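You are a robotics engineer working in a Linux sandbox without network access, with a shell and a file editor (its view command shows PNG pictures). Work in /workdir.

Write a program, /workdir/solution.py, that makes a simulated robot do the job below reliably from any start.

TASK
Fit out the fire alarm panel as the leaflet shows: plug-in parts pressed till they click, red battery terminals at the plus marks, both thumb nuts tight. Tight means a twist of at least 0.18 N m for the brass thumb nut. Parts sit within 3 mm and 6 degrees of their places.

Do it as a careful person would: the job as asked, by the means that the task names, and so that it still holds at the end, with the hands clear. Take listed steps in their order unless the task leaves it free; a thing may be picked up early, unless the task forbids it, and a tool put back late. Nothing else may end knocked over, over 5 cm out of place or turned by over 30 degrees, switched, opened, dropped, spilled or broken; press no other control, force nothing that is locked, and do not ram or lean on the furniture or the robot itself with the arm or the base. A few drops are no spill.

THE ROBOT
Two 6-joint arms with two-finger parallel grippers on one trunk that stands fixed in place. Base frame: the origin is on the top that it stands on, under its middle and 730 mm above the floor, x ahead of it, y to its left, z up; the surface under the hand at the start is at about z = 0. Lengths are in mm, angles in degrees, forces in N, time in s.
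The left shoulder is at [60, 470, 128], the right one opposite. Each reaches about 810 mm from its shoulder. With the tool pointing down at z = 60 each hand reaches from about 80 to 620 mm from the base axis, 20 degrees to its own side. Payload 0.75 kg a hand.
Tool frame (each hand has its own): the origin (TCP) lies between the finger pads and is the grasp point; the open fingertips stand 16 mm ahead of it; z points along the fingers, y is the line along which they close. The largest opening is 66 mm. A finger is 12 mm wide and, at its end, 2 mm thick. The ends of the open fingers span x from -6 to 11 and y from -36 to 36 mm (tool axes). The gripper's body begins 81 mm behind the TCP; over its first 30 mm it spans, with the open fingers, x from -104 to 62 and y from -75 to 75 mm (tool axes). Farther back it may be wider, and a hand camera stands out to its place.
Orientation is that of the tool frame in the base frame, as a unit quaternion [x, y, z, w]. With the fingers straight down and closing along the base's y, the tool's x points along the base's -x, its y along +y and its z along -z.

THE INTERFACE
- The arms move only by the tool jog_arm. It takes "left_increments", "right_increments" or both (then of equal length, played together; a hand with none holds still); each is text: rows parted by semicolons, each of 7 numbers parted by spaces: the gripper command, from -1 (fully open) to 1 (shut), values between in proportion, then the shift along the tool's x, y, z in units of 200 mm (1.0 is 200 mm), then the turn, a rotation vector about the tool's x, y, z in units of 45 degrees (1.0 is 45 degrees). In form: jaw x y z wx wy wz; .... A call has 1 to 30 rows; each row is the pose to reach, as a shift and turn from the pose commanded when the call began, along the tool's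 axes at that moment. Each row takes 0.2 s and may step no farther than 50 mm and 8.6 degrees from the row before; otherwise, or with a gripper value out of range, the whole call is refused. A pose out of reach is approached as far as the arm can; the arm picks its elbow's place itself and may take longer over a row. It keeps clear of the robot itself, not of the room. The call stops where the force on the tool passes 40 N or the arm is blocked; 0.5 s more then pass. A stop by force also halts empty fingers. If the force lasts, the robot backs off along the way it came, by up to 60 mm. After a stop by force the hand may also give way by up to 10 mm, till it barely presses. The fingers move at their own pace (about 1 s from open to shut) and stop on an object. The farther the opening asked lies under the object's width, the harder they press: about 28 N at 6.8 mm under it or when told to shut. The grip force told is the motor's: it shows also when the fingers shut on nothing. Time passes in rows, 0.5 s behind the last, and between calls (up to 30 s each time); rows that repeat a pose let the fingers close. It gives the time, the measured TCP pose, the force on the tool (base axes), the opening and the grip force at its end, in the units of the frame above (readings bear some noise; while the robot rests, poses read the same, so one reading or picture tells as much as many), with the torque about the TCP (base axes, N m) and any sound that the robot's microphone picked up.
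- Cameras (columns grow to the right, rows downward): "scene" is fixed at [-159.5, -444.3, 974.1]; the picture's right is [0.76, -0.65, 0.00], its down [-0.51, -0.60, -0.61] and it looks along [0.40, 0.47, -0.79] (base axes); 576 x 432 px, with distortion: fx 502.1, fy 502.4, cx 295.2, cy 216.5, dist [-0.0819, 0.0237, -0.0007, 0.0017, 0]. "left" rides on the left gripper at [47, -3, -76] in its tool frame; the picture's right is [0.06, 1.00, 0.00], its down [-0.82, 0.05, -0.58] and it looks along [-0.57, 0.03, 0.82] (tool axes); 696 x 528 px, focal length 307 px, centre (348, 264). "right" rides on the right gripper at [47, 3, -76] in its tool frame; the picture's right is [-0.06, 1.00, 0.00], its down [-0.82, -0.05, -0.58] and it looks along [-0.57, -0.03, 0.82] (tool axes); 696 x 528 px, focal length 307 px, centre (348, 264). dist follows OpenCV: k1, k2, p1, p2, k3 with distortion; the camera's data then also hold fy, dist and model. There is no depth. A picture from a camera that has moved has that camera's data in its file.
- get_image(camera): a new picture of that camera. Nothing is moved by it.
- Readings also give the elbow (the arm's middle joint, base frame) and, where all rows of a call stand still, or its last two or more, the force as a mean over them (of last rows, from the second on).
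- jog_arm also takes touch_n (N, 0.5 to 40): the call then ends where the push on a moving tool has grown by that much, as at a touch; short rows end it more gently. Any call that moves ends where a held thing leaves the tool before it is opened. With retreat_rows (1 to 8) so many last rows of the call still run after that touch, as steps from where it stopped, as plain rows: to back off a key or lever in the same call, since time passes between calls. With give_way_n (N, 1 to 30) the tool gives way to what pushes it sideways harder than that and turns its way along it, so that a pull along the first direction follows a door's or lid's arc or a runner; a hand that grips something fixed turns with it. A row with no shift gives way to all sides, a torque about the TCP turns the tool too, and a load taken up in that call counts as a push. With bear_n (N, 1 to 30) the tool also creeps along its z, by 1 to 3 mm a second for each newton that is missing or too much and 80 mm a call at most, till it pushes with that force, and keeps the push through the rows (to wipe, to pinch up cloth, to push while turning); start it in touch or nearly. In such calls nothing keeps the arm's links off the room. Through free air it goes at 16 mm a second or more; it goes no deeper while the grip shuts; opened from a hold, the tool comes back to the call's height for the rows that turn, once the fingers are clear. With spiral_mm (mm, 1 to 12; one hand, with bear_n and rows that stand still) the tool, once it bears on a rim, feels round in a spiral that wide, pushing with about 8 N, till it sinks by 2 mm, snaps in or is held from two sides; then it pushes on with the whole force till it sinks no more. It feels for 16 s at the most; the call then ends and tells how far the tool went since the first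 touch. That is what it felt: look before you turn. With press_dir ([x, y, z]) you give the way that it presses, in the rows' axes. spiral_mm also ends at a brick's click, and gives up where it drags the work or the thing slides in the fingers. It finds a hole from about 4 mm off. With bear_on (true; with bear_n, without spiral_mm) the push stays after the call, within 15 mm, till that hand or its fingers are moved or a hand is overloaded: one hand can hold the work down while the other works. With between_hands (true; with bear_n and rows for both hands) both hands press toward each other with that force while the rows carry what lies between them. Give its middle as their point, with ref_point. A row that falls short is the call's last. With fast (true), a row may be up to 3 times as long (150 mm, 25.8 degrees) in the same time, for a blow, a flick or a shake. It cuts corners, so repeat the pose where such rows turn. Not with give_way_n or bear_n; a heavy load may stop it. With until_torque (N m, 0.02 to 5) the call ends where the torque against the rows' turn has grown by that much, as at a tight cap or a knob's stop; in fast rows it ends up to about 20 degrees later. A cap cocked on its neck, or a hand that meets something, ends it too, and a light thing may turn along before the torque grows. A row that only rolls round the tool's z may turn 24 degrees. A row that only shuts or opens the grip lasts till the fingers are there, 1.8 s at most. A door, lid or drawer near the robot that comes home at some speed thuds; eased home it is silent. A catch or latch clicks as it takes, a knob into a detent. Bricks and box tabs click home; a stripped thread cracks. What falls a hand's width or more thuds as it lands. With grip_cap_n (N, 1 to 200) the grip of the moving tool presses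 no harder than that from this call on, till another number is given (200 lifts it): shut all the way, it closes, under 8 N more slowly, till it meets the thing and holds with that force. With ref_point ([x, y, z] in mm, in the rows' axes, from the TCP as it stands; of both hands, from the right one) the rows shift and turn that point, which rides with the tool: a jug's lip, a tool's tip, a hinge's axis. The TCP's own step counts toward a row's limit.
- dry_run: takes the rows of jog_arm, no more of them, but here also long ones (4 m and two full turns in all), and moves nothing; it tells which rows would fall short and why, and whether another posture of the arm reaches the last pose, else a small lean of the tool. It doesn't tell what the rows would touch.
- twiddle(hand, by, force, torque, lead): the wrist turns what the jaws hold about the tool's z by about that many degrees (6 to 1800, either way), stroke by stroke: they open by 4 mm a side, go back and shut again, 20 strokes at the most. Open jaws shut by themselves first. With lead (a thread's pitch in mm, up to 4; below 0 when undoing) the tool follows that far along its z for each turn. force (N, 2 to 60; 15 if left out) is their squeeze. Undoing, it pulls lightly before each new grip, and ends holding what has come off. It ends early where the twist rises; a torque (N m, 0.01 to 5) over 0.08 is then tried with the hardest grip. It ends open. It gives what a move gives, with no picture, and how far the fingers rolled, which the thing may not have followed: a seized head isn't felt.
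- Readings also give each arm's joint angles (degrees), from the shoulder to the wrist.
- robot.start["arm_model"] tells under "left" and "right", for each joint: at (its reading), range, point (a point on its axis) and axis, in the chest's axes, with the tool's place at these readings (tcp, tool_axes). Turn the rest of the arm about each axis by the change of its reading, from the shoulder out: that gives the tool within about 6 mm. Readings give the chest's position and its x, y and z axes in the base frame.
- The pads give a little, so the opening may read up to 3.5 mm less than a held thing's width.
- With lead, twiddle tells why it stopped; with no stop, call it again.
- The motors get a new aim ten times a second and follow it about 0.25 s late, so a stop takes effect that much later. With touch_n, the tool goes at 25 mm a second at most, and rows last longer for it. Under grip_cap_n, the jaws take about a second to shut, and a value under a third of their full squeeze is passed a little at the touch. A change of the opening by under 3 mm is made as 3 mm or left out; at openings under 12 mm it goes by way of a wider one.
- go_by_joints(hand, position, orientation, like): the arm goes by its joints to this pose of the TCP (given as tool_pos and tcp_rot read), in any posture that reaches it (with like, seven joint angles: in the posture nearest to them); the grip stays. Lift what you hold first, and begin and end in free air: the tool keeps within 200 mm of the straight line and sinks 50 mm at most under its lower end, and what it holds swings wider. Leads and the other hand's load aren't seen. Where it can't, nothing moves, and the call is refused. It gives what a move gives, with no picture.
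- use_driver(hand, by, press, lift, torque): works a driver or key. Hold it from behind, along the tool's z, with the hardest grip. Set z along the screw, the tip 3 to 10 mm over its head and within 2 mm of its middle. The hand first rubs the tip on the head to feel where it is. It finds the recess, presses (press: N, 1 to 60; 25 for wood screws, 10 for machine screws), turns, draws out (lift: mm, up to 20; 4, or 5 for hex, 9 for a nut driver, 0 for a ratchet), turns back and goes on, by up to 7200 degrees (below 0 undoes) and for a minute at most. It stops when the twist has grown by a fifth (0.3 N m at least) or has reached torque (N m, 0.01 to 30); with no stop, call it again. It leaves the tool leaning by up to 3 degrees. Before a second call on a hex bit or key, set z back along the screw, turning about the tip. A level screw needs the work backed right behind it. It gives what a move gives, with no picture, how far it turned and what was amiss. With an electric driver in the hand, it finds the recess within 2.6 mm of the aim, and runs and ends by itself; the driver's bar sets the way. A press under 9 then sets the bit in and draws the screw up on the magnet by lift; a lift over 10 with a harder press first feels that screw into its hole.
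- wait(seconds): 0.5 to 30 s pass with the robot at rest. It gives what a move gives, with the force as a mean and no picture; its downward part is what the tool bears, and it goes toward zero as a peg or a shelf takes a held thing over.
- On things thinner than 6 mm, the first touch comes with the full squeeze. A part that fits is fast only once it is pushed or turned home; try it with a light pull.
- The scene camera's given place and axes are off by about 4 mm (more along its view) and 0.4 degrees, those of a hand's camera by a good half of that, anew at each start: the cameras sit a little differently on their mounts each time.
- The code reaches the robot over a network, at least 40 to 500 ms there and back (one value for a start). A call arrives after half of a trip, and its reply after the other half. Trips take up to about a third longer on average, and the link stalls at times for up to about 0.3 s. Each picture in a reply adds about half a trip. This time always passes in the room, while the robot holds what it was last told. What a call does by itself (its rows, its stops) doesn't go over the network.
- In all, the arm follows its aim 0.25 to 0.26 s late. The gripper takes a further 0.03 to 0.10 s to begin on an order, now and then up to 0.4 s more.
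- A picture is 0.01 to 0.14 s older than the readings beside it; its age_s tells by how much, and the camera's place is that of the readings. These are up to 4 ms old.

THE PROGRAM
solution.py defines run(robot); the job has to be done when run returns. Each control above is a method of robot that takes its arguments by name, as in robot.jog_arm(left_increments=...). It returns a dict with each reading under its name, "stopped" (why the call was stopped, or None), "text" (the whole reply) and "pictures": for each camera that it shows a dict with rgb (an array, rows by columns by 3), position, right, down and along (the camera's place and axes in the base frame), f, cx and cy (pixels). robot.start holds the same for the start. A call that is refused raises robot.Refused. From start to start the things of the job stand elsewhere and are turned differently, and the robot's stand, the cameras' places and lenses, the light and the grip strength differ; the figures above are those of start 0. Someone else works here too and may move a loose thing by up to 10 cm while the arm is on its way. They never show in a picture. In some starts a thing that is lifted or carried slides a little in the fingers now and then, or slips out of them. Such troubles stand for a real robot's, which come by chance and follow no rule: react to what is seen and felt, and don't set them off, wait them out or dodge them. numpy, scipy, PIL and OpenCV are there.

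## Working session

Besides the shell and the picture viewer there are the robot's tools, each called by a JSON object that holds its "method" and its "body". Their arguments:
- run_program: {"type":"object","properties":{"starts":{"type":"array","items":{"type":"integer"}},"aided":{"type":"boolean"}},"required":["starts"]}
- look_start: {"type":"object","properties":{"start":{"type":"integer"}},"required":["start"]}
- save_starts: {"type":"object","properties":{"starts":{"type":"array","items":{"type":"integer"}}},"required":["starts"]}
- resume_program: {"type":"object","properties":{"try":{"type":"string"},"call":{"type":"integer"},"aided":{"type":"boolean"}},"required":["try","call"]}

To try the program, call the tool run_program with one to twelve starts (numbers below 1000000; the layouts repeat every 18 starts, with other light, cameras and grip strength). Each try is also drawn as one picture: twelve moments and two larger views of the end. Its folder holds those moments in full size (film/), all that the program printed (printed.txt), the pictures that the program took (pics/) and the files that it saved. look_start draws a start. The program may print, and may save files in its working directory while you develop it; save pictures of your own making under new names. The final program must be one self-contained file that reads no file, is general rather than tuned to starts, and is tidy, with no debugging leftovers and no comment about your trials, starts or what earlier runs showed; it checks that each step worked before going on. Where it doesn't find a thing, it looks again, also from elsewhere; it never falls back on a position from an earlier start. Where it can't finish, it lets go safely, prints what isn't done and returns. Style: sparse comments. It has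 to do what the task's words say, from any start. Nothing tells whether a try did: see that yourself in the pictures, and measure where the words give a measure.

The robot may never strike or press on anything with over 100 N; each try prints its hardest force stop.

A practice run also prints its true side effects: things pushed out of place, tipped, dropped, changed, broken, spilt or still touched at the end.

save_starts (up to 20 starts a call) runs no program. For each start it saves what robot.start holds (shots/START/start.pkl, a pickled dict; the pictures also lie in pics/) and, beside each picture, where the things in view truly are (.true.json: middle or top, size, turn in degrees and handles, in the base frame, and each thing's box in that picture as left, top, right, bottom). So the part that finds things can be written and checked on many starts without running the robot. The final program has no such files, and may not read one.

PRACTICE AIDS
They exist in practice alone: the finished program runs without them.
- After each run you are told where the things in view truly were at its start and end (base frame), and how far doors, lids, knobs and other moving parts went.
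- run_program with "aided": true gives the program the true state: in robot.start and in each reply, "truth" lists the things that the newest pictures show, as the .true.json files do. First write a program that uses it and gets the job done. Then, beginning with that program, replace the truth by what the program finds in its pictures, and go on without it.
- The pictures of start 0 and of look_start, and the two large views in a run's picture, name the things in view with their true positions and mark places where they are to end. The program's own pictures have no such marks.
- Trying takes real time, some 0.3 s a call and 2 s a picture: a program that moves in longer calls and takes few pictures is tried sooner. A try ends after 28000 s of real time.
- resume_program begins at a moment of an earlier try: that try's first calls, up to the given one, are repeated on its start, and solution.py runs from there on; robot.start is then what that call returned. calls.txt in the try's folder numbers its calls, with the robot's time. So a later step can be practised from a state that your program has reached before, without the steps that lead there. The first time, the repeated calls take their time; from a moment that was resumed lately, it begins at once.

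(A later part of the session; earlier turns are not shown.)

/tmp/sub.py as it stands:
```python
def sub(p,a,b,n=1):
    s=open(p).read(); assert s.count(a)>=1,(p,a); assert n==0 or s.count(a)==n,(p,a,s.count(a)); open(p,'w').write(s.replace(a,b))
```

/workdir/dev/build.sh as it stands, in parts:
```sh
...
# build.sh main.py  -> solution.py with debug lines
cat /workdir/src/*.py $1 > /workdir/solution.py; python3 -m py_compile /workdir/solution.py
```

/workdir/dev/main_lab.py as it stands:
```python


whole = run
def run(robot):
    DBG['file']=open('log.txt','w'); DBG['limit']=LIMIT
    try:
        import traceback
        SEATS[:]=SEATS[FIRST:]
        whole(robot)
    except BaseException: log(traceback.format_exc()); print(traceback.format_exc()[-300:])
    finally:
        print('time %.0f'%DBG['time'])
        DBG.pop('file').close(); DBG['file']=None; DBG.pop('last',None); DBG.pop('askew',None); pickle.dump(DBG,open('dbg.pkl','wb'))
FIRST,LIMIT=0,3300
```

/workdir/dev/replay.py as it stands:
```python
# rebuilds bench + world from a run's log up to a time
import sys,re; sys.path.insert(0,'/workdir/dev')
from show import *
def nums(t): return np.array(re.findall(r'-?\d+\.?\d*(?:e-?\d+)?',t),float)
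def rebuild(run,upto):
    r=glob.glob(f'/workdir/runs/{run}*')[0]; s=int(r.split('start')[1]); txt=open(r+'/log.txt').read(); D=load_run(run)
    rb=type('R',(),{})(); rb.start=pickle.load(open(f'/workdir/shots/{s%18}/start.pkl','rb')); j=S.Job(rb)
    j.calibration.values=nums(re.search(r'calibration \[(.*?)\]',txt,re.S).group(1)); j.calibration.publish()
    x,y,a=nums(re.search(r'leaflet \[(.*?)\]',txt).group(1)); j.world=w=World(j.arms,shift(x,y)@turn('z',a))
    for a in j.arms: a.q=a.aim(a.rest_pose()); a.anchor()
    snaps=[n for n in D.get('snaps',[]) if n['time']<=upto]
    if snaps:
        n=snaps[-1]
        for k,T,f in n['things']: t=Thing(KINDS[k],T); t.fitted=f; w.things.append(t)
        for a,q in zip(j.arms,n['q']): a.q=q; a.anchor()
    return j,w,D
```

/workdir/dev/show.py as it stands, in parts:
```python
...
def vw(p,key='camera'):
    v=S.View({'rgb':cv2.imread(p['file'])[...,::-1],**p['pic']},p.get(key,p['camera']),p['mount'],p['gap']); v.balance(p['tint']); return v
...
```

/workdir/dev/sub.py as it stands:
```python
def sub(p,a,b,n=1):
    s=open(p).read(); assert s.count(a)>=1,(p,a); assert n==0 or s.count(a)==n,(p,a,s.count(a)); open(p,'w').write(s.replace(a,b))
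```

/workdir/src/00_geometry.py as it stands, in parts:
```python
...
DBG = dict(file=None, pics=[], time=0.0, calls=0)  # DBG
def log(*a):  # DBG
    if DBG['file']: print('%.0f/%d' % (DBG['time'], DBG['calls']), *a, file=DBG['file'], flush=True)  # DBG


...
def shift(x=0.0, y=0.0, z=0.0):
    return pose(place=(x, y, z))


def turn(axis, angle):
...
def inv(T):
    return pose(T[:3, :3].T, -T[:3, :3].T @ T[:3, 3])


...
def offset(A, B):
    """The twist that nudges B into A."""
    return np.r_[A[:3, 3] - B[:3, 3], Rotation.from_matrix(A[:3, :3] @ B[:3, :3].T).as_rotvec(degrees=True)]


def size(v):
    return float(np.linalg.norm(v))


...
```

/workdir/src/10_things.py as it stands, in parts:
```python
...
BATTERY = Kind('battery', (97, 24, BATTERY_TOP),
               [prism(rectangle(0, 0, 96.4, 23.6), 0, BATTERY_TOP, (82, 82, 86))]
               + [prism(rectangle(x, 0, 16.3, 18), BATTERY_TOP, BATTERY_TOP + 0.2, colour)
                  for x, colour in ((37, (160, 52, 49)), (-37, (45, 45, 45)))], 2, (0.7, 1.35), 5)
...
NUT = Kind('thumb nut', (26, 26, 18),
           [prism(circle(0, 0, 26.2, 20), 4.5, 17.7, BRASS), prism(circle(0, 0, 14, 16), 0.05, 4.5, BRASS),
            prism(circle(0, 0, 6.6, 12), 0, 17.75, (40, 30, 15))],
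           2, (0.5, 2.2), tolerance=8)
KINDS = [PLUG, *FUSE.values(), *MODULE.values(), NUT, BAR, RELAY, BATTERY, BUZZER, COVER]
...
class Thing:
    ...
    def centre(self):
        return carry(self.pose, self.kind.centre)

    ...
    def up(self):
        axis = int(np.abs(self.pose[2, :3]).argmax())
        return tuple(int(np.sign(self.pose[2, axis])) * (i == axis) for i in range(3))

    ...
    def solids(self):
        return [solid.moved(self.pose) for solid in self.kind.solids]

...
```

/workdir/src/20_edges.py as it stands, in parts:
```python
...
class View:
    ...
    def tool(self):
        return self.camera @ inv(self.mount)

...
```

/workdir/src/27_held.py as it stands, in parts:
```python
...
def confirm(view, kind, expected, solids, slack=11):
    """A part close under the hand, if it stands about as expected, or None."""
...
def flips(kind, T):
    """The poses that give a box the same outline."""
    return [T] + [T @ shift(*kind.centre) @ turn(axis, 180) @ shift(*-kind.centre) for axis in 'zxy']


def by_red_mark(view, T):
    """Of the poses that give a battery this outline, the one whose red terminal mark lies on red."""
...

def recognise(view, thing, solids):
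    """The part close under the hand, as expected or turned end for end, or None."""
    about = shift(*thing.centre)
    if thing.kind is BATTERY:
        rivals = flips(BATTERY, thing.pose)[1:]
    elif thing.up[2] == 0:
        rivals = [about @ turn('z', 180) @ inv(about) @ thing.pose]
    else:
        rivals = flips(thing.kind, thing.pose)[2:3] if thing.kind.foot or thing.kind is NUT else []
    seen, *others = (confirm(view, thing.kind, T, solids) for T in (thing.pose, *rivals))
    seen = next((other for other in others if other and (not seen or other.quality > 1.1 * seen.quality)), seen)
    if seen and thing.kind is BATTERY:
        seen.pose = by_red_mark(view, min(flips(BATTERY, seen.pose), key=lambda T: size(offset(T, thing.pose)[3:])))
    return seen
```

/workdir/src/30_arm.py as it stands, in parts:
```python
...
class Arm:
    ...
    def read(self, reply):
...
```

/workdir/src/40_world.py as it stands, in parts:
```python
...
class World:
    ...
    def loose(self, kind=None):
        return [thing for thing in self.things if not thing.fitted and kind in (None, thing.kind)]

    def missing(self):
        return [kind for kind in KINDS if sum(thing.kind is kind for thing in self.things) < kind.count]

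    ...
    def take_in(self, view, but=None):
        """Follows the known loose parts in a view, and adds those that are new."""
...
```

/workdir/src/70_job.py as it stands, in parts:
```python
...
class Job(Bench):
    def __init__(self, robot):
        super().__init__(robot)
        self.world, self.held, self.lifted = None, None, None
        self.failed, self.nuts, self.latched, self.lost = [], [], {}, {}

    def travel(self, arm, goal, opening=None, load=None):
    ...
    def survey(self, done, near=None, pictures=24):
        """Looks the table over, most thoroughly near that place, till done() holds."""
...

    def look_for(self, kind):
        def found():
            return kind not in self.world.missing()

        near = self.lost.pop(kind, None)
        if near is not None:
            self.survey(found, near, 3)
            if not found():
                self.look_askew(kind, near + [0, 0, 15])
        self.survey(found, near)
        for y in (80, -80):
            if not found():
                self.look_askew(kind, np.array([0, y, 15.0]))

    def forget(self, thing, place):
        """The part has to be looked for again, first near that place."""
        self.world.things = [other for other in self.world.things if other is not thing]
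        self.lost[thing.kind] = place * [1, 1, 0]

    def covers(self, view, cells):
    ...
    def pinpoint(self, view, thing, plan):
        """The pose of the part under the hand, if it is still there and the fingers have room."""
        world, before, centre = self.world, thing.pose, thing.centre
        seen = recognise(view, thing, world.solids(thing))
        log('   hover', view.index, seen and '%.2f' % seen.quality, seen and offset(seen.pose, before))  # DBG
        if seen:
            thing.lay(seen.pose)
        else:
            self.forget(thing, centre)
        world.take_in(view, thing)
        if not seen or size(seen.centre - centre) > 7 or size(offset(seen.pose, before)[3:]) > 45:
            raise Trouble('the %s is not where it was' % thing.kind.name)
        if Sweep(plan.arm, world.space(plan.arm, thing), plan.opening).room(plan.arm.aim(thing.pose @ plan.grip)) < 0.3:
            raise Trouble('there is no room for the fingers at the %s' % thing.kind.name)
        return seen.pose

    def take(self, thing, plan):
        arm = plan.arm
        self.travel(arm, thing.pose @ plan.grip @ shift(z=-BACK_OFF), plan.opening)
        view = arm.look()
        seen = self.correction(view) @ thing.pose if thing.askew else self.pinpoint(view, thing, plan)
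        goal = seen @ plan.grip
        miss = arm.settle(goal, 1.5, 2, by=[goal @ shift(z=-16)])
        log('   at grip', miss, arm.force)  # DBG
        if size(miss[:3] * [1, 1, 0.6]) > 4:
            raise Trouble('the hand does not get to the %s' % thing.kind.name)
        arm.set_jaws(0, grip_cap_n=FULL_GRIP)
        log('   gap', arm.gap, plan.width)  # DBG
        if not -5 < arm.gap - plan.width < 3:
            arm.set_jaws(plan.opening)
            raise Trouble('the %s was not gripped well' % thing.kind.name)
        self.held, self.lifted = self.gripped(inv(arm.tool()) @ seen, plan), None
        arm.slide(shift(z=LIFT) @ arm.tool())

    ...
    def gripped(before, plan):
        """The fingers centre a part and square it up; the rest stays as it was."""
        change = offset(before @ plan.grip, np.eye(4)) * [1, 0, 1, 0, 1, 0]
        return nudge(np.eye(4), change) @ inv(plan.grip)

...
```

```bash
cd /workdir && export OMP_NUM_THREADS=1 OPENBLAS_NUM_THREADS=1; python3 - <<'E'
import sys; sys.path.insert(0,'dev')
from sub import sub
sub('src/70_job.py','''        self.failed, self.nuts, self.latched, self.lost = [], [], {}, {}
''','''        self.failed, self.nuts, self.latched, self.lost, self.doubts = [], [], {}, {}, collections.Counter()
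''')
sub('src/70_job.py','''    def look_for(self, kind):
        def found():
            return kind not in self.world.missing()

        near = self.lost.pop(kind, None)
        if near is not None:
            self.survey(found, near, 3)
            if not found():
''','''    def look_for(self, kind):
        """Where the usual look has just led nowhere, the part is sized up from several sides instead."""
        def found():
            return kind not in self.world.missing()

        near = self.lost.pop(kind, None)
        if near is not None:
            if self.doubts[kind] % 2:
                self.survey(found, near, 3)
            else:
                self.world.things = [thing for thing in self.world.things
                                     if thing not in self.world.loose(kind) or size(thing.centre[:2] - near[:2]) > 25]
            if not found():
''')
sub('src/70_job.py','''        self.lost[thing.kind] = place * [1, 1, 0]
''','''        self.doubts[thing.kind] += thing.kind not in self.lost
        self.lost[thing.kind] = place * [1, 1, 0]
''')
sub('src/70_job.py','''        self.held, self.lifted = self.gripped(inv(arm.tool()) @ seen, plan), None
''','''        self.held, self.lifted, self.doubts[thing.kind] = self.gripped(inv(arm.tool()) @ seen, plan), None, 0
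''')
E
dev/build.sh dev/main_lab.py; cat > /tmp/t.py <<'E'
import sys,time; sys.path.insert(0,'/workdir/dev')
from replay import *
for tm,i in ((2080,179),(2117,181),(2141,182),(2170,184),(2299,201),(2572,232),(2583,233),(2616,237)):
    j,w,D=rebuild('020_start1851',tm); th=w.loose(BATTERY)[0]; v=vw(D['pics'][i]); t0=time.time()
    s=recognise(v,th,w.solids(th))
    print(i,th.up,th.centre,s and (s.up,s.quality,s.centre,offset(s.pose,th.pose)[3:]),'%.1f'%(time.time()-t0))
    for T in flips(BATTERY,th.pose): confirm(v,BATTERY,T,w.solids(th)); print('     ',np.array(DBG['conf'][:3]))
j,w,D=rebuild('020_start1851',2170); w.things.remove(w.loose(BATTERY)[0])
for i in range(185,201):
    v=vw(D['pics'][i]); w.take_in(v); print(i,[(t.centre,t.up,round(t.quality,2)) for t in w.loose(BATTERY)]); w.things=[t for t in w.things if t not in w.loose(BATTERY)]
E
python3 /tmp/t.py
```

```text
179 (0, 1, 0) [  62.75 -241.93   12.  ] ((0, 1, 0), np.float64(0.577708187681297), array([  63.61, -237.46,   12.41]), array([ 0.1 , -0.06, -0.15])) 2.1
      [0.74 1.   0.78]
      [0.74 1.   0.78]
      [0.74 1.   0.78]
      [0.74 1.   0.78]
181 (1, 0, 0) [  55.  -286.    48.5] ((1, 0, 0), np.float64(0.8731532260034839), array([  52.28, -285.06,   48.88]), array([  2.32,  -1.5 , 179.74])) 2.1
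      [0.56 1.   0.95]
      [0.58 1.   0.98]
      [0.89 1.   0.98]
      [0.89 1.   0.98]
182 (-1, 0, 0) [  52.28 -285.06   48.5 ] ((-1, 0, 0), np.float64(0.8705288654911529), array([  52.21, -285.38,   48.33]), array([  2.22,  -1.42, 179.92])) 2.0
      [0.56 1.   0.98]
      [0.51 1.   0.95]
      [0.88 1.   0.98]
      [0.88 1.   0.98]
184 (0, 0, 1) [  55. -286.   26.] ((0, 0, -1), np.float64(0.7696937589309293), array([  58.77, -286.07,   32.57]), array([-168.78,   62.45,    0.3 ])) 2.3
      [0.18 1.   0.8 ]
      [0.18 1.   0.87]
      [0.81 1.   0.95]
      [0.81 1.   0.95]
201 (0, 0, 1) [  59.61 -284.72   26.  ] ((0, 0, -1), np.float64(0.7317728264288685), array([  57.97, -286.52,   30.39]), array([168.54, -62.99,  -1.3 ])) 1.8
      [0.2  1.   0.82]
      [0.2  1.   0.86]
      [0.76 1.   0.96]
      [0.76 1.   0.96]
232 (0, 0, 1) [  59.52 -284.83   26.  ] ((0, 0, 1), np.float64(0.7794008519490115), array([  58.69, -286.96,   31.93]), array([   0.06,   -0.04, -179.89])) 1.6
      [0.25 1.   0.86]
      [0.25 1.   0.94]
      [0.81 1.   0.96]
      [0.81 1.   0.96]
233 (1, 0, 0) [  58.35 -291.84   48.5 ] None 1.6
      [0.11 1.   0.84]
      [0.13 1.   0.86]
      [0.18 1.   0.86]
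      [0.18 1.   0.86]
237 (0, 0, 1) [  59.24 -284.96   26.  ] ((0, 0, -1), np.float64(0.7908971138055593), array([  58.79, -286.96,   32.01]), array([-168.44,   63.4 ,   -0.33])) 1.8
      [0.2  1.   0.87]
      [0.2 1.  0.8]
      [0.81 1.   0.97]
      [0.81 1.   0.97]
185 []
186 []
187 []
188 [(array([  58.7 , -287.16,   26.  ]), (0, 0, -1), np.float64(0.9))]
189 [(array([  58.83, -285.67,   26.  ]), (0, 0, -1), np.float64(0.88))]
190 []
191 [(array([  59.07, -285.76,   26.  ]), (0, 0, -1), np.float64(0.8))]
192 []
193 []
194 []
195 []
196 []
197 []
198 [(array([  63.09, -287.72,   26.  ]), (0, 0, -1), np.float64(0.55))]
199 []
200 [(array([  59.61, -284.72,   26.  ]), (0, 0, -1), np.float64(0.66))]
```

```bash
cd /workdir && export OMP_NUM_THREADS=1 OPENBLAS_NUM_THREADS=1; python3 - <<'E'
import sys; sys.path.insert(0,'dev')
from sub import sub
s=open('src/27_held.py').read()
i=s.index('def recognise(')
s=s[:i]+'''def recognise(view, thing, solids):
    """The part close under the hand, as expected or turned end for end, or None."""
    kind, about, lead = thing.kind, shift(*thing.centre), 1.1
    if kind is BATTERY:
        rivals, lead = flips(kind, thing.pose)[1:], 1.45
    elif thing.up[2] == 0:
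        rivals = [about @ turn('z', 180) @ inv(about) @ thing.pose]
    else:
        rivals = flips(kind, thing.pose)[2:3] if kind.foot or kind is NUT else []
    seen, *others = (confirm(view, kind, T, solids) for T in (thing.pose, *rivals))
    seen = next((other for other in others if other and (not seen or other.quality > lead * seen.quality)), seen)
    if seen and kind is BATTERY:
        seen.pose = by_red_mark(view, min(flips(kind, seen.pose)[:2], key=lambda T: size(offset(T, thing.pose)[3:])))
    return seen


'''
open('src/27_held.py','w').write(s)
sub('src/70_job.py',"if not seen or size(seen.centre - centre) > 7 or","if not seen or size((seen.centre - centre)[:2]) > 7 or")
E
dev/build.sh dev/main_lab.py; cat > dev/t_hover4.py <<'E'
# recognise() at every battery/nut/missed hover of some runs
import sys; sys.path.insert(0,'/workdir/dev')
from replay import *
for r in sorted(glob.glob('/workdir/runs/%s'%sys.argv[1])):
    if not os.path.exists(r+'/dbg.pkl'): continue
    run=os.path.basename(r); j,w,D=rebuild(run,0); L=open(r+'/log.txt').read().split('\n'); n=0
    for l in L:
        if ' PLAN ' in l: t=int(l.split('/')[0]); name=' '.join(l.split(' cost')[0].split()[2:-1]); c=nums(l.split('[')[1].split(']')[0])
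        if ' hover ' in l:
            i=int(l.split()[2]); sn=[s for s in D['snaps'] if s['time']<=t+0.6][-1]; w.things=[]
            for k,T,f in sn['things']: th=Thing(KINDS[k],T); th.fitted=f; w.things.append(th)
            th=min((x for x in w.things if x.kind.name==name),key=lambda x:size(x.centre-c))
            if th.kind is not BATTERY or n>4: continue
            n+=1; v=vw(D['pics'][i]); so=w.solids(th); row=[]
            for T in flips(th.kind,th.pose): confirm(v,th.kind,T,so); row+=[DBG['conf'][0]*max(DBG['conf'][2],.55)]
            s=recognise(v,th,so)
            print(run[-4:],i,th.up,l.split()[3],' '.join('%.2f'%x for x in row),s and (s.up,round(size(offset(s.pose,th.pose)[3:]))),flush=True)
E
(python3 dev/t_hover4.py '018*' > /tmp/a.txt &  python3 dev/t_hover4.py '020*' > /tmp/b.txt; wait); cat /tmp/a.txt /tmp/b.txt
```

```text
1830 114 (0, 0, 1) 0.76 0.76 0.54 0.63 0.63 ((0, 0, 1), 1)
1830 118 (0, 0, 1) 0.87 0.87 0.65 0.76 0.76 ((0, 0, 1), 1)
1831 104 (0, 0, 1) 0.74 0.74 0.56 0.73 0.73 ((0, 0, 1), 1)
1831 108 (0, 0, 1) 0.78 0.78 0.62 0.75 0.75 ((0, 0, 1), 0)
1832 97 (0, 0, 1) 0.76 0.76 0.56 0.62 0.62 ((0, 0, 1), 0)
1832 101 (0, 0, 1) 0.90 0.90 0.66 0.78 0.78 ((0, 0, 1), 1)
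1832 104 (0, 1, 0) 0.61 0.61 0.61 0.61 0.61 ((0, 1, 0), 0)
1832 106 (0, 1, 0) 0.60 0.60 0.60 0.60 0.60 ((0, 1, 0), 1)
1832 108 (1, 0, 0) 0.72 0.60 0.58 0.72 0.72 ((1, 0, 0), 1)
1833 99 (0, 0, 1) 0.85 0.85 0.60 0.71 0.71 ((0, 0, 1), 1)
1833 103 (0, 0, 1) 0.81 0.81 0.57 0.68 0.68 ((0, 0, 1), 0)
1834 101 (0, 0, 1) 0.78 0.78 0.56 0.68 0.68 ((0, 0, 1), 1)
1834 105 (0, 0, 1) 0.87 0.87 0.68 0.80 0.80 ((0, 0, 1), 1)
1835 98 (0, 0, 1) 0.86 0.86 0.64 0.73 0.73 ((0, 0, 1), 1)
1835 102 (0, 0, 1) 0.82 0.82 0.62 0.76 0.76 ((0, 0, 1), 0)
1836 95 (0, 0, 1) 0.82 0.82 0.69 0.74 0.74 ((0, 0, 1), 1)
1836 99 (0, 0, 1) 0.85 0.85 0.67 0.79 0.79 ((0, 0, 1), 0)
1837 117 (0, 0, 1) 0.73 0.73 0.55 0.75 0.75 ((0, 0, 1), 0)
1837 121 (0, 0, 1) 0.88 0.88 0.68 0.75 0.75 ((0, 0, 1), 1)
1838 94 (0, 0, 1) 0.80 0.80 0.59 0.73 0.73 ((0, 0, 1), 0)
1838 98 (0, 0, 1) 0.85 0.85 0.69 0.71 0.71 ((0, 0, 1), 0)
1839 101 (0, 0, 1) 0.91 0.91 0.70 0.77 0.77 ((0, 0, 1), 1)
1839 105 (0, 0, 1) 0.87 0.87 0.69 0.74 0.74 ((0, 0, 1), 0)
1840 114 (0, 0, 1) None 0.41 0.41 0.45 0.45 ((0, 0, 1), 0)
1840 131 (0, 0, 1) 0.53 0.53 0.43 0.47 0.47 ((0, 0, 1), 1)
1840 135 (0, 0, 1) 0.84 0.84 0.61 0.73 0.73 ((0, 0, 1), 1)
1841 125 (0, 0, 1) 0.65 0.65 0.52 0.62 0.62 ((0, 0, 1), 1)
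1841 129 (0, 0, 1) 0.80 0.80 0.60 0.74 0.74 ((0, 0, 1), 1)
1842 144 (0, 0, 1) 0.81 0.81 0.60 0.66 0.66 ((0, 0, 1), 0)
1842 148 (0, 0, 1) 0.72 0.72 0.53 0.70 0.70 ((0, 0, 1), 0)
1843 153 (0, 0, 1) 0.74 0.74 0.58 0.66 0.66 ((0, 0, 1), 1)
1843 157 (0, 0, 1) 0.82 0.82 0.70 0.74 0.74 ((0, 0, 1), 1)
1844 151 (0, 0, 1) 0.86 0.86 0.61 0.75 0.75 ((0, 0, 1), 1)
1844 155 (0, 0, 1) 0.86 0.86 0.63 0.76 0.76 ((0, 0, 1), 1)
1846 142 (0, 0, 1) 0.88 0.88 0.65 0.74 0.74 ((0, 0, 1), 1)
1846 146 (0, 0, 1) 0.85 0.85 0.62 0.78 0.78 ((0, 0, 1), 1)
1846 158 (0, 1, 0) 0.78 0.78 0.78 0.78 0.78 ((0, 1, 0), 0)
1846 160 (0, 1, 0) 0.69 0.69 0.69 0.69 0.69 ((0, 1, 0), 1)
1846 162 (1, 0, 0) 0.71 0.56 0.60 0.71 0.71 ((-1, 0, 0), 180)
1847 113 (0, 0, 1) 0.83 0.83 0.67 0.66 0.66 ((0, 0, 1), 1)
1847 117 (0, 0, 1) 0.87 0.87 0.70 0.76 0.76 ((0, 0, 1), 1)
1849 140 (0, 0, 1) 0.75 0.75 0.55 0.68 0.68 ((0, 0, 1), 1)
1849 143 (0, 0, 1) 0.82 0.82 0.61 0.70 0.70 ((0, 0, 1), 0)
1849 147 (0, 1, 0) 0.68 0.68 0.68 0.68 0.68 ((0, 1, 0), 1)
1849 149 (0, 1, 0) 0.68 0.68 0.68 0.68 0.68 ((0, 1, 0), 0)
1849 151 (1, 0, 0) 0.79 0.58 0.65 0.79 0.79 ((-1, 0, 0), 180)
1851 131 (0, 0, 1) 0.87 0.87 0.64 0.76 0.76 ((0, 0, 1), 1)
1851 135 (0, 0, 1) 0.80 0.80 0.58 0.70 0.70 ((0, 0, 1), 1)
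1851 166 (0, 1, 0) None 0.10 0.10 0.10 0.10 None
1851 179 (0, 1, 0) 0.58 0.58 0.58 0.58 0.58 ((0, 1, 0), 0)
1851 181 (1, 0, 0) 0.87 0.53 0.57 0.87 0.87 ((-1, 0, 0), 179)
1853 146 (0, 0, 1) 0.78 0.78 0.58 0.71 0.71 ((0, 0, 1), 1)
1853 150 (0, 0, 1) 0.82 0.82 0.59 0.71 0.71 ((0, 0, 1), 1)
```

```bash
cd /workdir && export OMP_NUM_THREADS=1 OPENBLAS_NUM_THREADS=1
cat > dev/final.py <<'E'
import glob,re,sys
text=''.join(open(f).read() for f in sorted(glob.glob('/workdir/src/*.py')))
text='\n'.join(l for l in text.split('\n') if not l.rstrip().endswith('# DBG'))
text=re.sub(r'\n+(?=# -{20})','\n\n\n',text); text=re.sub(r'\n{4,}','\n\n\n',text).rstrip('\n')+'\n'
open(sys.argv[1],'w').write(text)
E
python3 dev/final.py /tmp/final.py; python3 -m py_compile /tmp/final.py; wc /tmp/final.py; grep -n "DBG\|log(\|pickle\|os\.\|\.index" /tmp/final.py | cut -c1-140; awk 'length>120 {print FILENAME":"FNR": "length}' /tmp/final.py | wc -l; python3 -m pyflakes /tmp/final.py 2>&1 | head; sed -n '/^class Calibration/,/def find_panel/p' src/30_arm.py src/60_setup.py | head -130; sed -n 1,45p src/60_setup.py
```

```text
  2289  14607 119304 /tmp/final.py
699:    greys = [np.log(image.mean(2) + 10) for image in (before.image, view.image)]
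1177:        return np.r_[0:4, np.arange(16) + 4 + 16 * self.arms.index(arm)]
1343:        other = self.arms[1 - self.arms.index(arm)]
1864:        other = self.arms[1 - self.arms.index(arm)]
36
python3.13: No module named pyflakes
class Calibration:
    """Finds where the panel stands and the arms' errors from the hand cameras' views of panel and fingers."""

    ARM_SPREAD = np.r_[2, 1.5, 1.5, 4, 2, 2, [0.4] * 4, 2.5, 2.5, 4, [0.3] * 3]
    SPREAD = np.r_[60, 60, 2.5, 10, ARM_SPREAD, ARM_SPREAD]
    NOISE = np.r_[[0.45] * 3, [0.1] * 3]

    def __init__(self, arms):
        self.arms, self.sightings, self.mounts = arms, [], {}
        self.start_at(np.zeros(3), 0)

    def start_at(self, place, yaw):
        self.guess = np.r_[place[:2], 0, yaw, np.zeros(32)]
        self.values, self.covariance = self.guess.copy(), np.diag(self.SPREAD ** 2)
        self.publish()

    def columns(self, arm):
        return np.r_[0:4, np.arange(16) + 4 + 16 * self.arms.index(arm)]

    @staticmethod
    def base(values):
        return inv(shift(*values[:3]) @ turn('z', values[3]))

    def publish(self):
        for arm in self.arms:
            arm.base, arm.errors = self.base(self.values), self.values[self.columns(arm)[4:]]

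    def camera(self, arm, q, own):
        return self.base(own) @ arm.forward(q + arm.bend(q, own[4:])) @ nudge(arm.stated_mount, own[14:])

    def linearised(self, arm, q):
        own = self.values[self.columns(arm)]
        camera, J = self.camera(arm, q, own), np.zeros((6, len(self.values)))
        for column, step in zip(self.columns(arm), np.eye(len(own)) * 0.01):
            J[:, column] = offset(self.camera(arm, q, own + step), camera) / 0.01
        return camera, J

    @staticmethod
    def lever(camera):
        """Turns a twist about the camera into the same motion about the work frame's origin."""
        L = np.eye(6)
        L[:3, 3:] = np.radians(np.cross(camera[:3, 3], np.eye(3)).T)
        return L

    def spread(self, view):
        """The covariance of the panel's apparent pose in this view."""
        camera, J = self.linearised(view.arm, view.q)
        L = self.lever(camera)
        return L @ (J @ self.covariance @ J.T + np.diag(self.NOISE ** 2)) @ L.T

    def add_panel(self, view, fit):
        camera = inv(fit.pose) @ view.camera
        L = self.lever(view.camera)
        noise = np.linalg.inv(L.T @ fit.information @ L + 1e-4 * np.eye(6)) + np.diag(self.NOISE ** 2)
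        self.sightings.append([view.arm, view.q, camera, np.linalg.inv(noise), None])
        self.solve()

    def add_fingers(self, arm, place):
        self.mounts[arm] = place - arm.stated_mount[:3, 3]
        self.solve()

    def solve(self):
        for _ in range(2):
            H = np.diag(self.SPREAD ** -2.0)
            wish = H @ self.guess
            for arm, place in self.mounts.items():
                columns, weight = self.columns(arm)[14:17], np.array([0.5, 0.3, 0.5]) ** -2
                H[columns, columns] += weight
                wish[columns] += weight * place
            for sighting in self.sightings:
                arm, q, seen, weight, linear = sighting
                if linear is None or np.abs(linear[0] - self.values).max() > 0.5:
                    camera, J = self.linearised(arm, q)
                    linear = sighting[4] = self.values, J, offset(seen, camera) + J @ self.values
                H += linear[1].T @ weight @ linear[1]
                wish += linear[1].T @ weight @ linear[2]
            self.covariance = np.linalg.inv(H)
            self.values = self.covariance @ wish
        self.publish()


# ---------------------------------------------------------------- getting one's bearings

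class Bench:
    """The two arms, and what they know of the panel and their own errors."""

    def __init__(self, robot):
        self.robot = robot
        self.arms = self.left, self.right = Arm(robot, 'left'), Arm(robot, 'right')
        self.calibration = Calibration(self.arms)
        self.panel = Model(panel_solids())

    def measure_fingers(self, view):
        def outline(points, steps, sides):
            chosen = (sides.min(1) < 0) & (points[:, 2] > -9)
            return chosen, chosen

        model, tool = Model(finger_solids(view.gap, 1)), view.tool
        free, view.free = view.free, np.ones_like(view.free)
        guess = best_of(model, view, [tool @ shift(z=z) for z in (0, -4, 4)], 20, 4)
        fit = Fit(model, view, guess, [3, 3, 3, 0.05, 0.05, 0.05], (8, 5, 3, 2, 2), 3, choose=outline)
        view.free = free
        log('fingers', view.arm.side, fit.share, fit.count, (inv(fit.pose) @ view.camera)[:3, 3] - view.arm.stated_mount[:3, 3])  # DBG
        if fit.share > 0.6:
            self.calibration.add_fingers(view.arm, (inv(fit.pose) @ view.camera)[:3, 3])
        return fit.share > 0.6

    def board_in(self, view):
        """The middle and yaw of the green circuit board, and whether all of it shows."""
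        rgb = cv2.GaussianBlur(view.image, (0, 0), 1.2) + 4
        green = (rgb @ [-0.5, 1, -0.5] > 0.13 * rgb.mean(2)) & view.free
        green = cv2.morphologyEx(green.astype(np.uint8), cv2.MORPH_CLOSE, np.ones((5, 5), np.uint8))
        outlines = cv2.findContours(green, cv2.RETR_EXTERNAL, cv2.CHAIN_APPROX_NONE)[0]
        outlines = [view.at_height(o[:, 0], BOARD_TOP)[:, :2].astype(np.float32) for o in outlines]
        outlines = [o for o in outlines if 4000 < cv2.contourArea(o) < 50000 and np.abs(o).max() < 900]
        if not outlines:
            return None
        middle, sides, yaw = cv2.minAreaRect(max(outlines, key=cv2.contourArea))
        log('board', middle, sides, yaw)  # DBG
        return np.array([*middle, BOARD_TOP]), wrap(yaw, 90), 165 < min(sides) and max(sides) < 215

    def find_panel(self):
# ---------------------------------------------------------------- getting one's bearings

class Bench:
    """The two arms, and what they know of the panel and their own errors."""

    def __init__(self, robot):
        self.robot = robot
        self.arms = self.left, self.right = Arm(robot, 'left'), Arm(robot, 'right')
        self.calibration = Calibration(self.arms)
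        self.panel = Model(panel_solids())

    def measure_fingers(self, view):
        def outline(points, steps, sides):
            chosen = (sides.min(1) < 0) & (points[:, 2] > -9)
            return chosen, chosen

        model, tool = Model(finger_solids(view.gap, 1)), view.tool
        free, view.free = view.free, np.ones_like(view.free)
        guess = best_of(model, view, [tool @ shift(z=z) for z in (0, -4, 4)], 20, 4)
        fit = Fit(model, view, guess, [3, 3, 3, 0.05, 0.05, 0.05], (8, 5, 3, 2, 2), 3, choose=outline)
        view.free = free
        log('fingers', view.arm.side, fit.share, fit.count, (inv(fit.pose) @ view.camera)[:3, 3] - view.arm.stated_mount[:3, 3])  # DBG
        if fit.share > 0.6:
            self.calibration.add_fingers(view.arm, (inv(fit.pose) @ view.camera)[:3, 3])
        return fit.share > 0.6

    def board_in(self, view):
        """The middle and yaw of the green circuit board, and whether all of it shows."""
        rgb = cv2.GaussianBlur(view.image, (0, 0), 1.2) + 4
        green = (rgb @ [-0.5, 1, -0.5] > 0.13 * rgb.mean(2)) & view.free
        green = cv2.morphologyEx(green.astype(np.uint8), cv2.MORPH_CLOSE, np.ones((5, 5), np.uint8))
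        outlines = cv2.findContours(green, cv2.RETR_EXTERNAL, cv2.CHAIN_APPROX_NONE)[0]
        outlines = [view.at_height(o[:, 0], BOARD_TOP)[:, :2].astype(np.float32) for o in outlines]
        outlines = [o for o in outlines if 4000 < cv2.contourArea(o) < 50000 and np.abs(o).max() < 900]
        if not outlines:
            return None
        middle, sides, yaw = cv2.minAreaRect(max(outlines, key=cv2.contourArea))
        log('board', middle, sides, yaw)  # DBG
        return np.array([*middle, BOARD_TOP]), wrap(yaw, 90), 165 < min(sides) and max(sides) < 215

    def find_panel(self):
        arm = self.left
        spots = [np.array([x, y, 0.0]) for x, y in ((390, 90), (390, 220), (300, 0), (250, 200), (430, -20))]
        for _ in range(9):
            if not spots:Sorry: IndentationError: expected an indented block after 'except' statement on line 2176 (final.py, line 2177)
```

```bash
cd /workdir && for f in src/*.py; do awk -v f=$f 'length>120 && !/# DBG$/ {print f":"FNR":"$0}' $f; done | cut -c5-
```

```text
25_detect.py:24:        return np.maximum(likeness(rgb, solid.colour, (shade * kind.light[0], kind.light[1]), kind.sheen, kind.tolerance), glare)
25_detect.py:27:    return likeness(rgb, solid.colour, (shade * light[0], light[1]), sheen if facing_up else 0.6 * sheen, kind.tolerance)
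25_detect.py:140:    _, _, stats, middles = cv2.connectedComponentsWithStats(cv2.morphologyEx(mask, cv2.MORPH_OPEN, np.ones((2, 2), np.uint8)))
27_held.py:29:    fit = Fit(Model([solid.moved(start) for solid in kind.solids]), view, pivot, axes @ np.diag(np.square(spread)) @ axes.T,
27_held.py:39:        found.append(by_outline(view, kind, shift(z=-sunk) @ view.tool @ expected, view.tool @ shift(*(TIP - [0, 0, 6])), 'y',
28_askew.py:11:    return middle + rays * reach[:, None], solid.normals[face], reach ** 3 * span.prod() * 4 * np.pi / count / heights[face]
28_askew.py:29:        self.view, self.kind, self.scenery = view, kind, view.scenery(solids + [prism(rectangle(0, 0, 2e3, 2e3), -1, 0, tuple(TABLE))])
28_askew.py:44:            self.parts.append((gains, face_points(solid, 100 if self.parts else 250), edge_points(solid, size(kind.extent) / 10)))
28_askew.py:52:        column, row = np.moveaxis(np.clip(np.round(pixels), 0, [self.view.width - 1, self.view.height - 1]).astype(int), -1, 0)
28_askew.py:53:        return pixels @ [1, 1j], row, column, (points - self.view.eye) @ self.view.camera[:3, 2] < self.depth[row, column] + 3
28_askew.py:68:            place, row, column, shown = self.cells((points - self.kind.centre) @ axes.transpose(0, 2, 1) + centres[:, None])
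28_askew.py:80:            along = self.cells((marks + pieces - self.kind.centre) @ axes.transpose(0, 2, 1) + centres[:, None])[0] - place
28_askew.py:83:            total += 0.15 * size(self.kind.extent) * (fits * shown * np.linalg.norm(np.cross(rays, pieces), axis=2)).sum(1)
28_askew.py:90:    rests = np.array([(turn('z', yaw) @ kind.resting(up))[:3, :3] for up, span in rests_of(kind) for yaw in range(0, span, 10)])
28_askew.py:93:    for scale, count in [(1, 1800), (1, 200), (0.8, 80), (0.7, 50)] + [(scale, 24) for scale in np.geomspace(0.7, 0.1, 10)]:
28_askew.py:107:    """Refines the pose of a part's middle in all pictures at once; also returns the share of its edges that is found."""
28_askew.py:127:        for T, flip in itertools.product(climb(evidence, seed)[:2], (np.eye(4), shift(z=evidence[0].neck) @ turn('x', 180))):
30_arm.py:175:            self.read(self.robot.go_by_joints(hand=self.side, position=T[:3, 3].tolist(), like=np.insert(q, 2, 0).tolist(),
30_arm.py:247:        self.jog([offset(inv(before) @ self.forward(start + change * (k + 1) / count), np.eye(4)) for k in range(count)])
40_world.py:50:                    np.vstack([np.outer(t, slope) * LEAFLET_HEIGHT + side * across * LEAFLET_WIDTH / 2 for side in (-1, 1)])]
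40_world.py:126:                if seen.quality / distance > 0.8 * thing.quality / thing.distance or size(seen.centre - thing.centre) > 8:
40_world.py:146:        rivals = [other for other in self.things if overlaps(thing.box(), other.box()) or overlaps(other.box(), thing.box())]
40_world.py:147:        if thing.quality > 0.4 and all(not other.fitted and not other.askew and other.quality < 0.85 * thing.quality for other in rivals) \
50_plan.py:94:        path = arm.between(arm.q, across[0], 18) + [q for a, b in zip(across, across[1:]) for q in arm.between(a, b, 29)]
50_plan.py:132:        for lean, slide, share in itertools.product((0, 10, -10, 20, -20, 30, -30), slides, (1, 0.65, 0.45)[:2 + cramped]):
50_plan.py:134:            depth = min(max(0.6 * height, 12), 20, height - 2.6 - 5.1 * abs(direction @ along) - 1.3 * kind.foot * up[2]) * share
50_plan.py:165:                    facing = 0.002 * abs(arm.sign * arm.aim(seat @ grip)[5] + 140 * (self.kind is NUT)) + 1e-6 * len(plans)
50_plan.py:179:                    more += 3 * sum(arm is plan.arm and size(P[:3] - (T @ grip)[:3]) < 6 and size(P[:3, :3] - (T @ grip)[:3, :3]) < 0.3
50_plan.py:192:        plans = self.endings[:6] if up == UPRIGHT else self.starts(list(turning_grips(self.kind, up, next_up(self.kind, up)))[:1])
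50_plan.py:199:        grid = np.array(list(itertools.product(np.arange(x0 + 120, 140, 25.0), np.arange(y0 + 70, y1 - 90, 25.0), [5.0])))
70_job.py:28:        cells = np.array(list(itertools.product(np.arange(x0 + 70, x1 - 40, 35.0), np.arange(y0 + 25, y1 - 25, 35.0), [10.0])))
70_job.py:61:            poses = [arm.viewing(place, distance, yaw, lean, 160) for yaw in range(0, 360, 30) for lean in (-25, -12, 0)]
70_job.py:257:        high = 13 + (BLOCK_TOP + FUSE['brown'].extent[2] - BOARD_TOP if kind is COVER else GUIDES.get(kind, SOCKET_DEPTH))
70_job.py:265:            room = Sweep(arm, self.world.space(arm, thing), plan.width).room(arm.aim(shift(z=1.5) @ plan.goal @ inv(self.held)))
70_job.py:356:            plan = Planner(world, thing, seat if thing.kind is kind else dict(SEATS)[thing.kind], self.failed, care).plan()
70_job.py:359:        things = sorted(world.loose(kind), key=lambda thing: size(thing.centre - seat[:3, 3]) - 500 * (thing.up == UPRIGHT))
```

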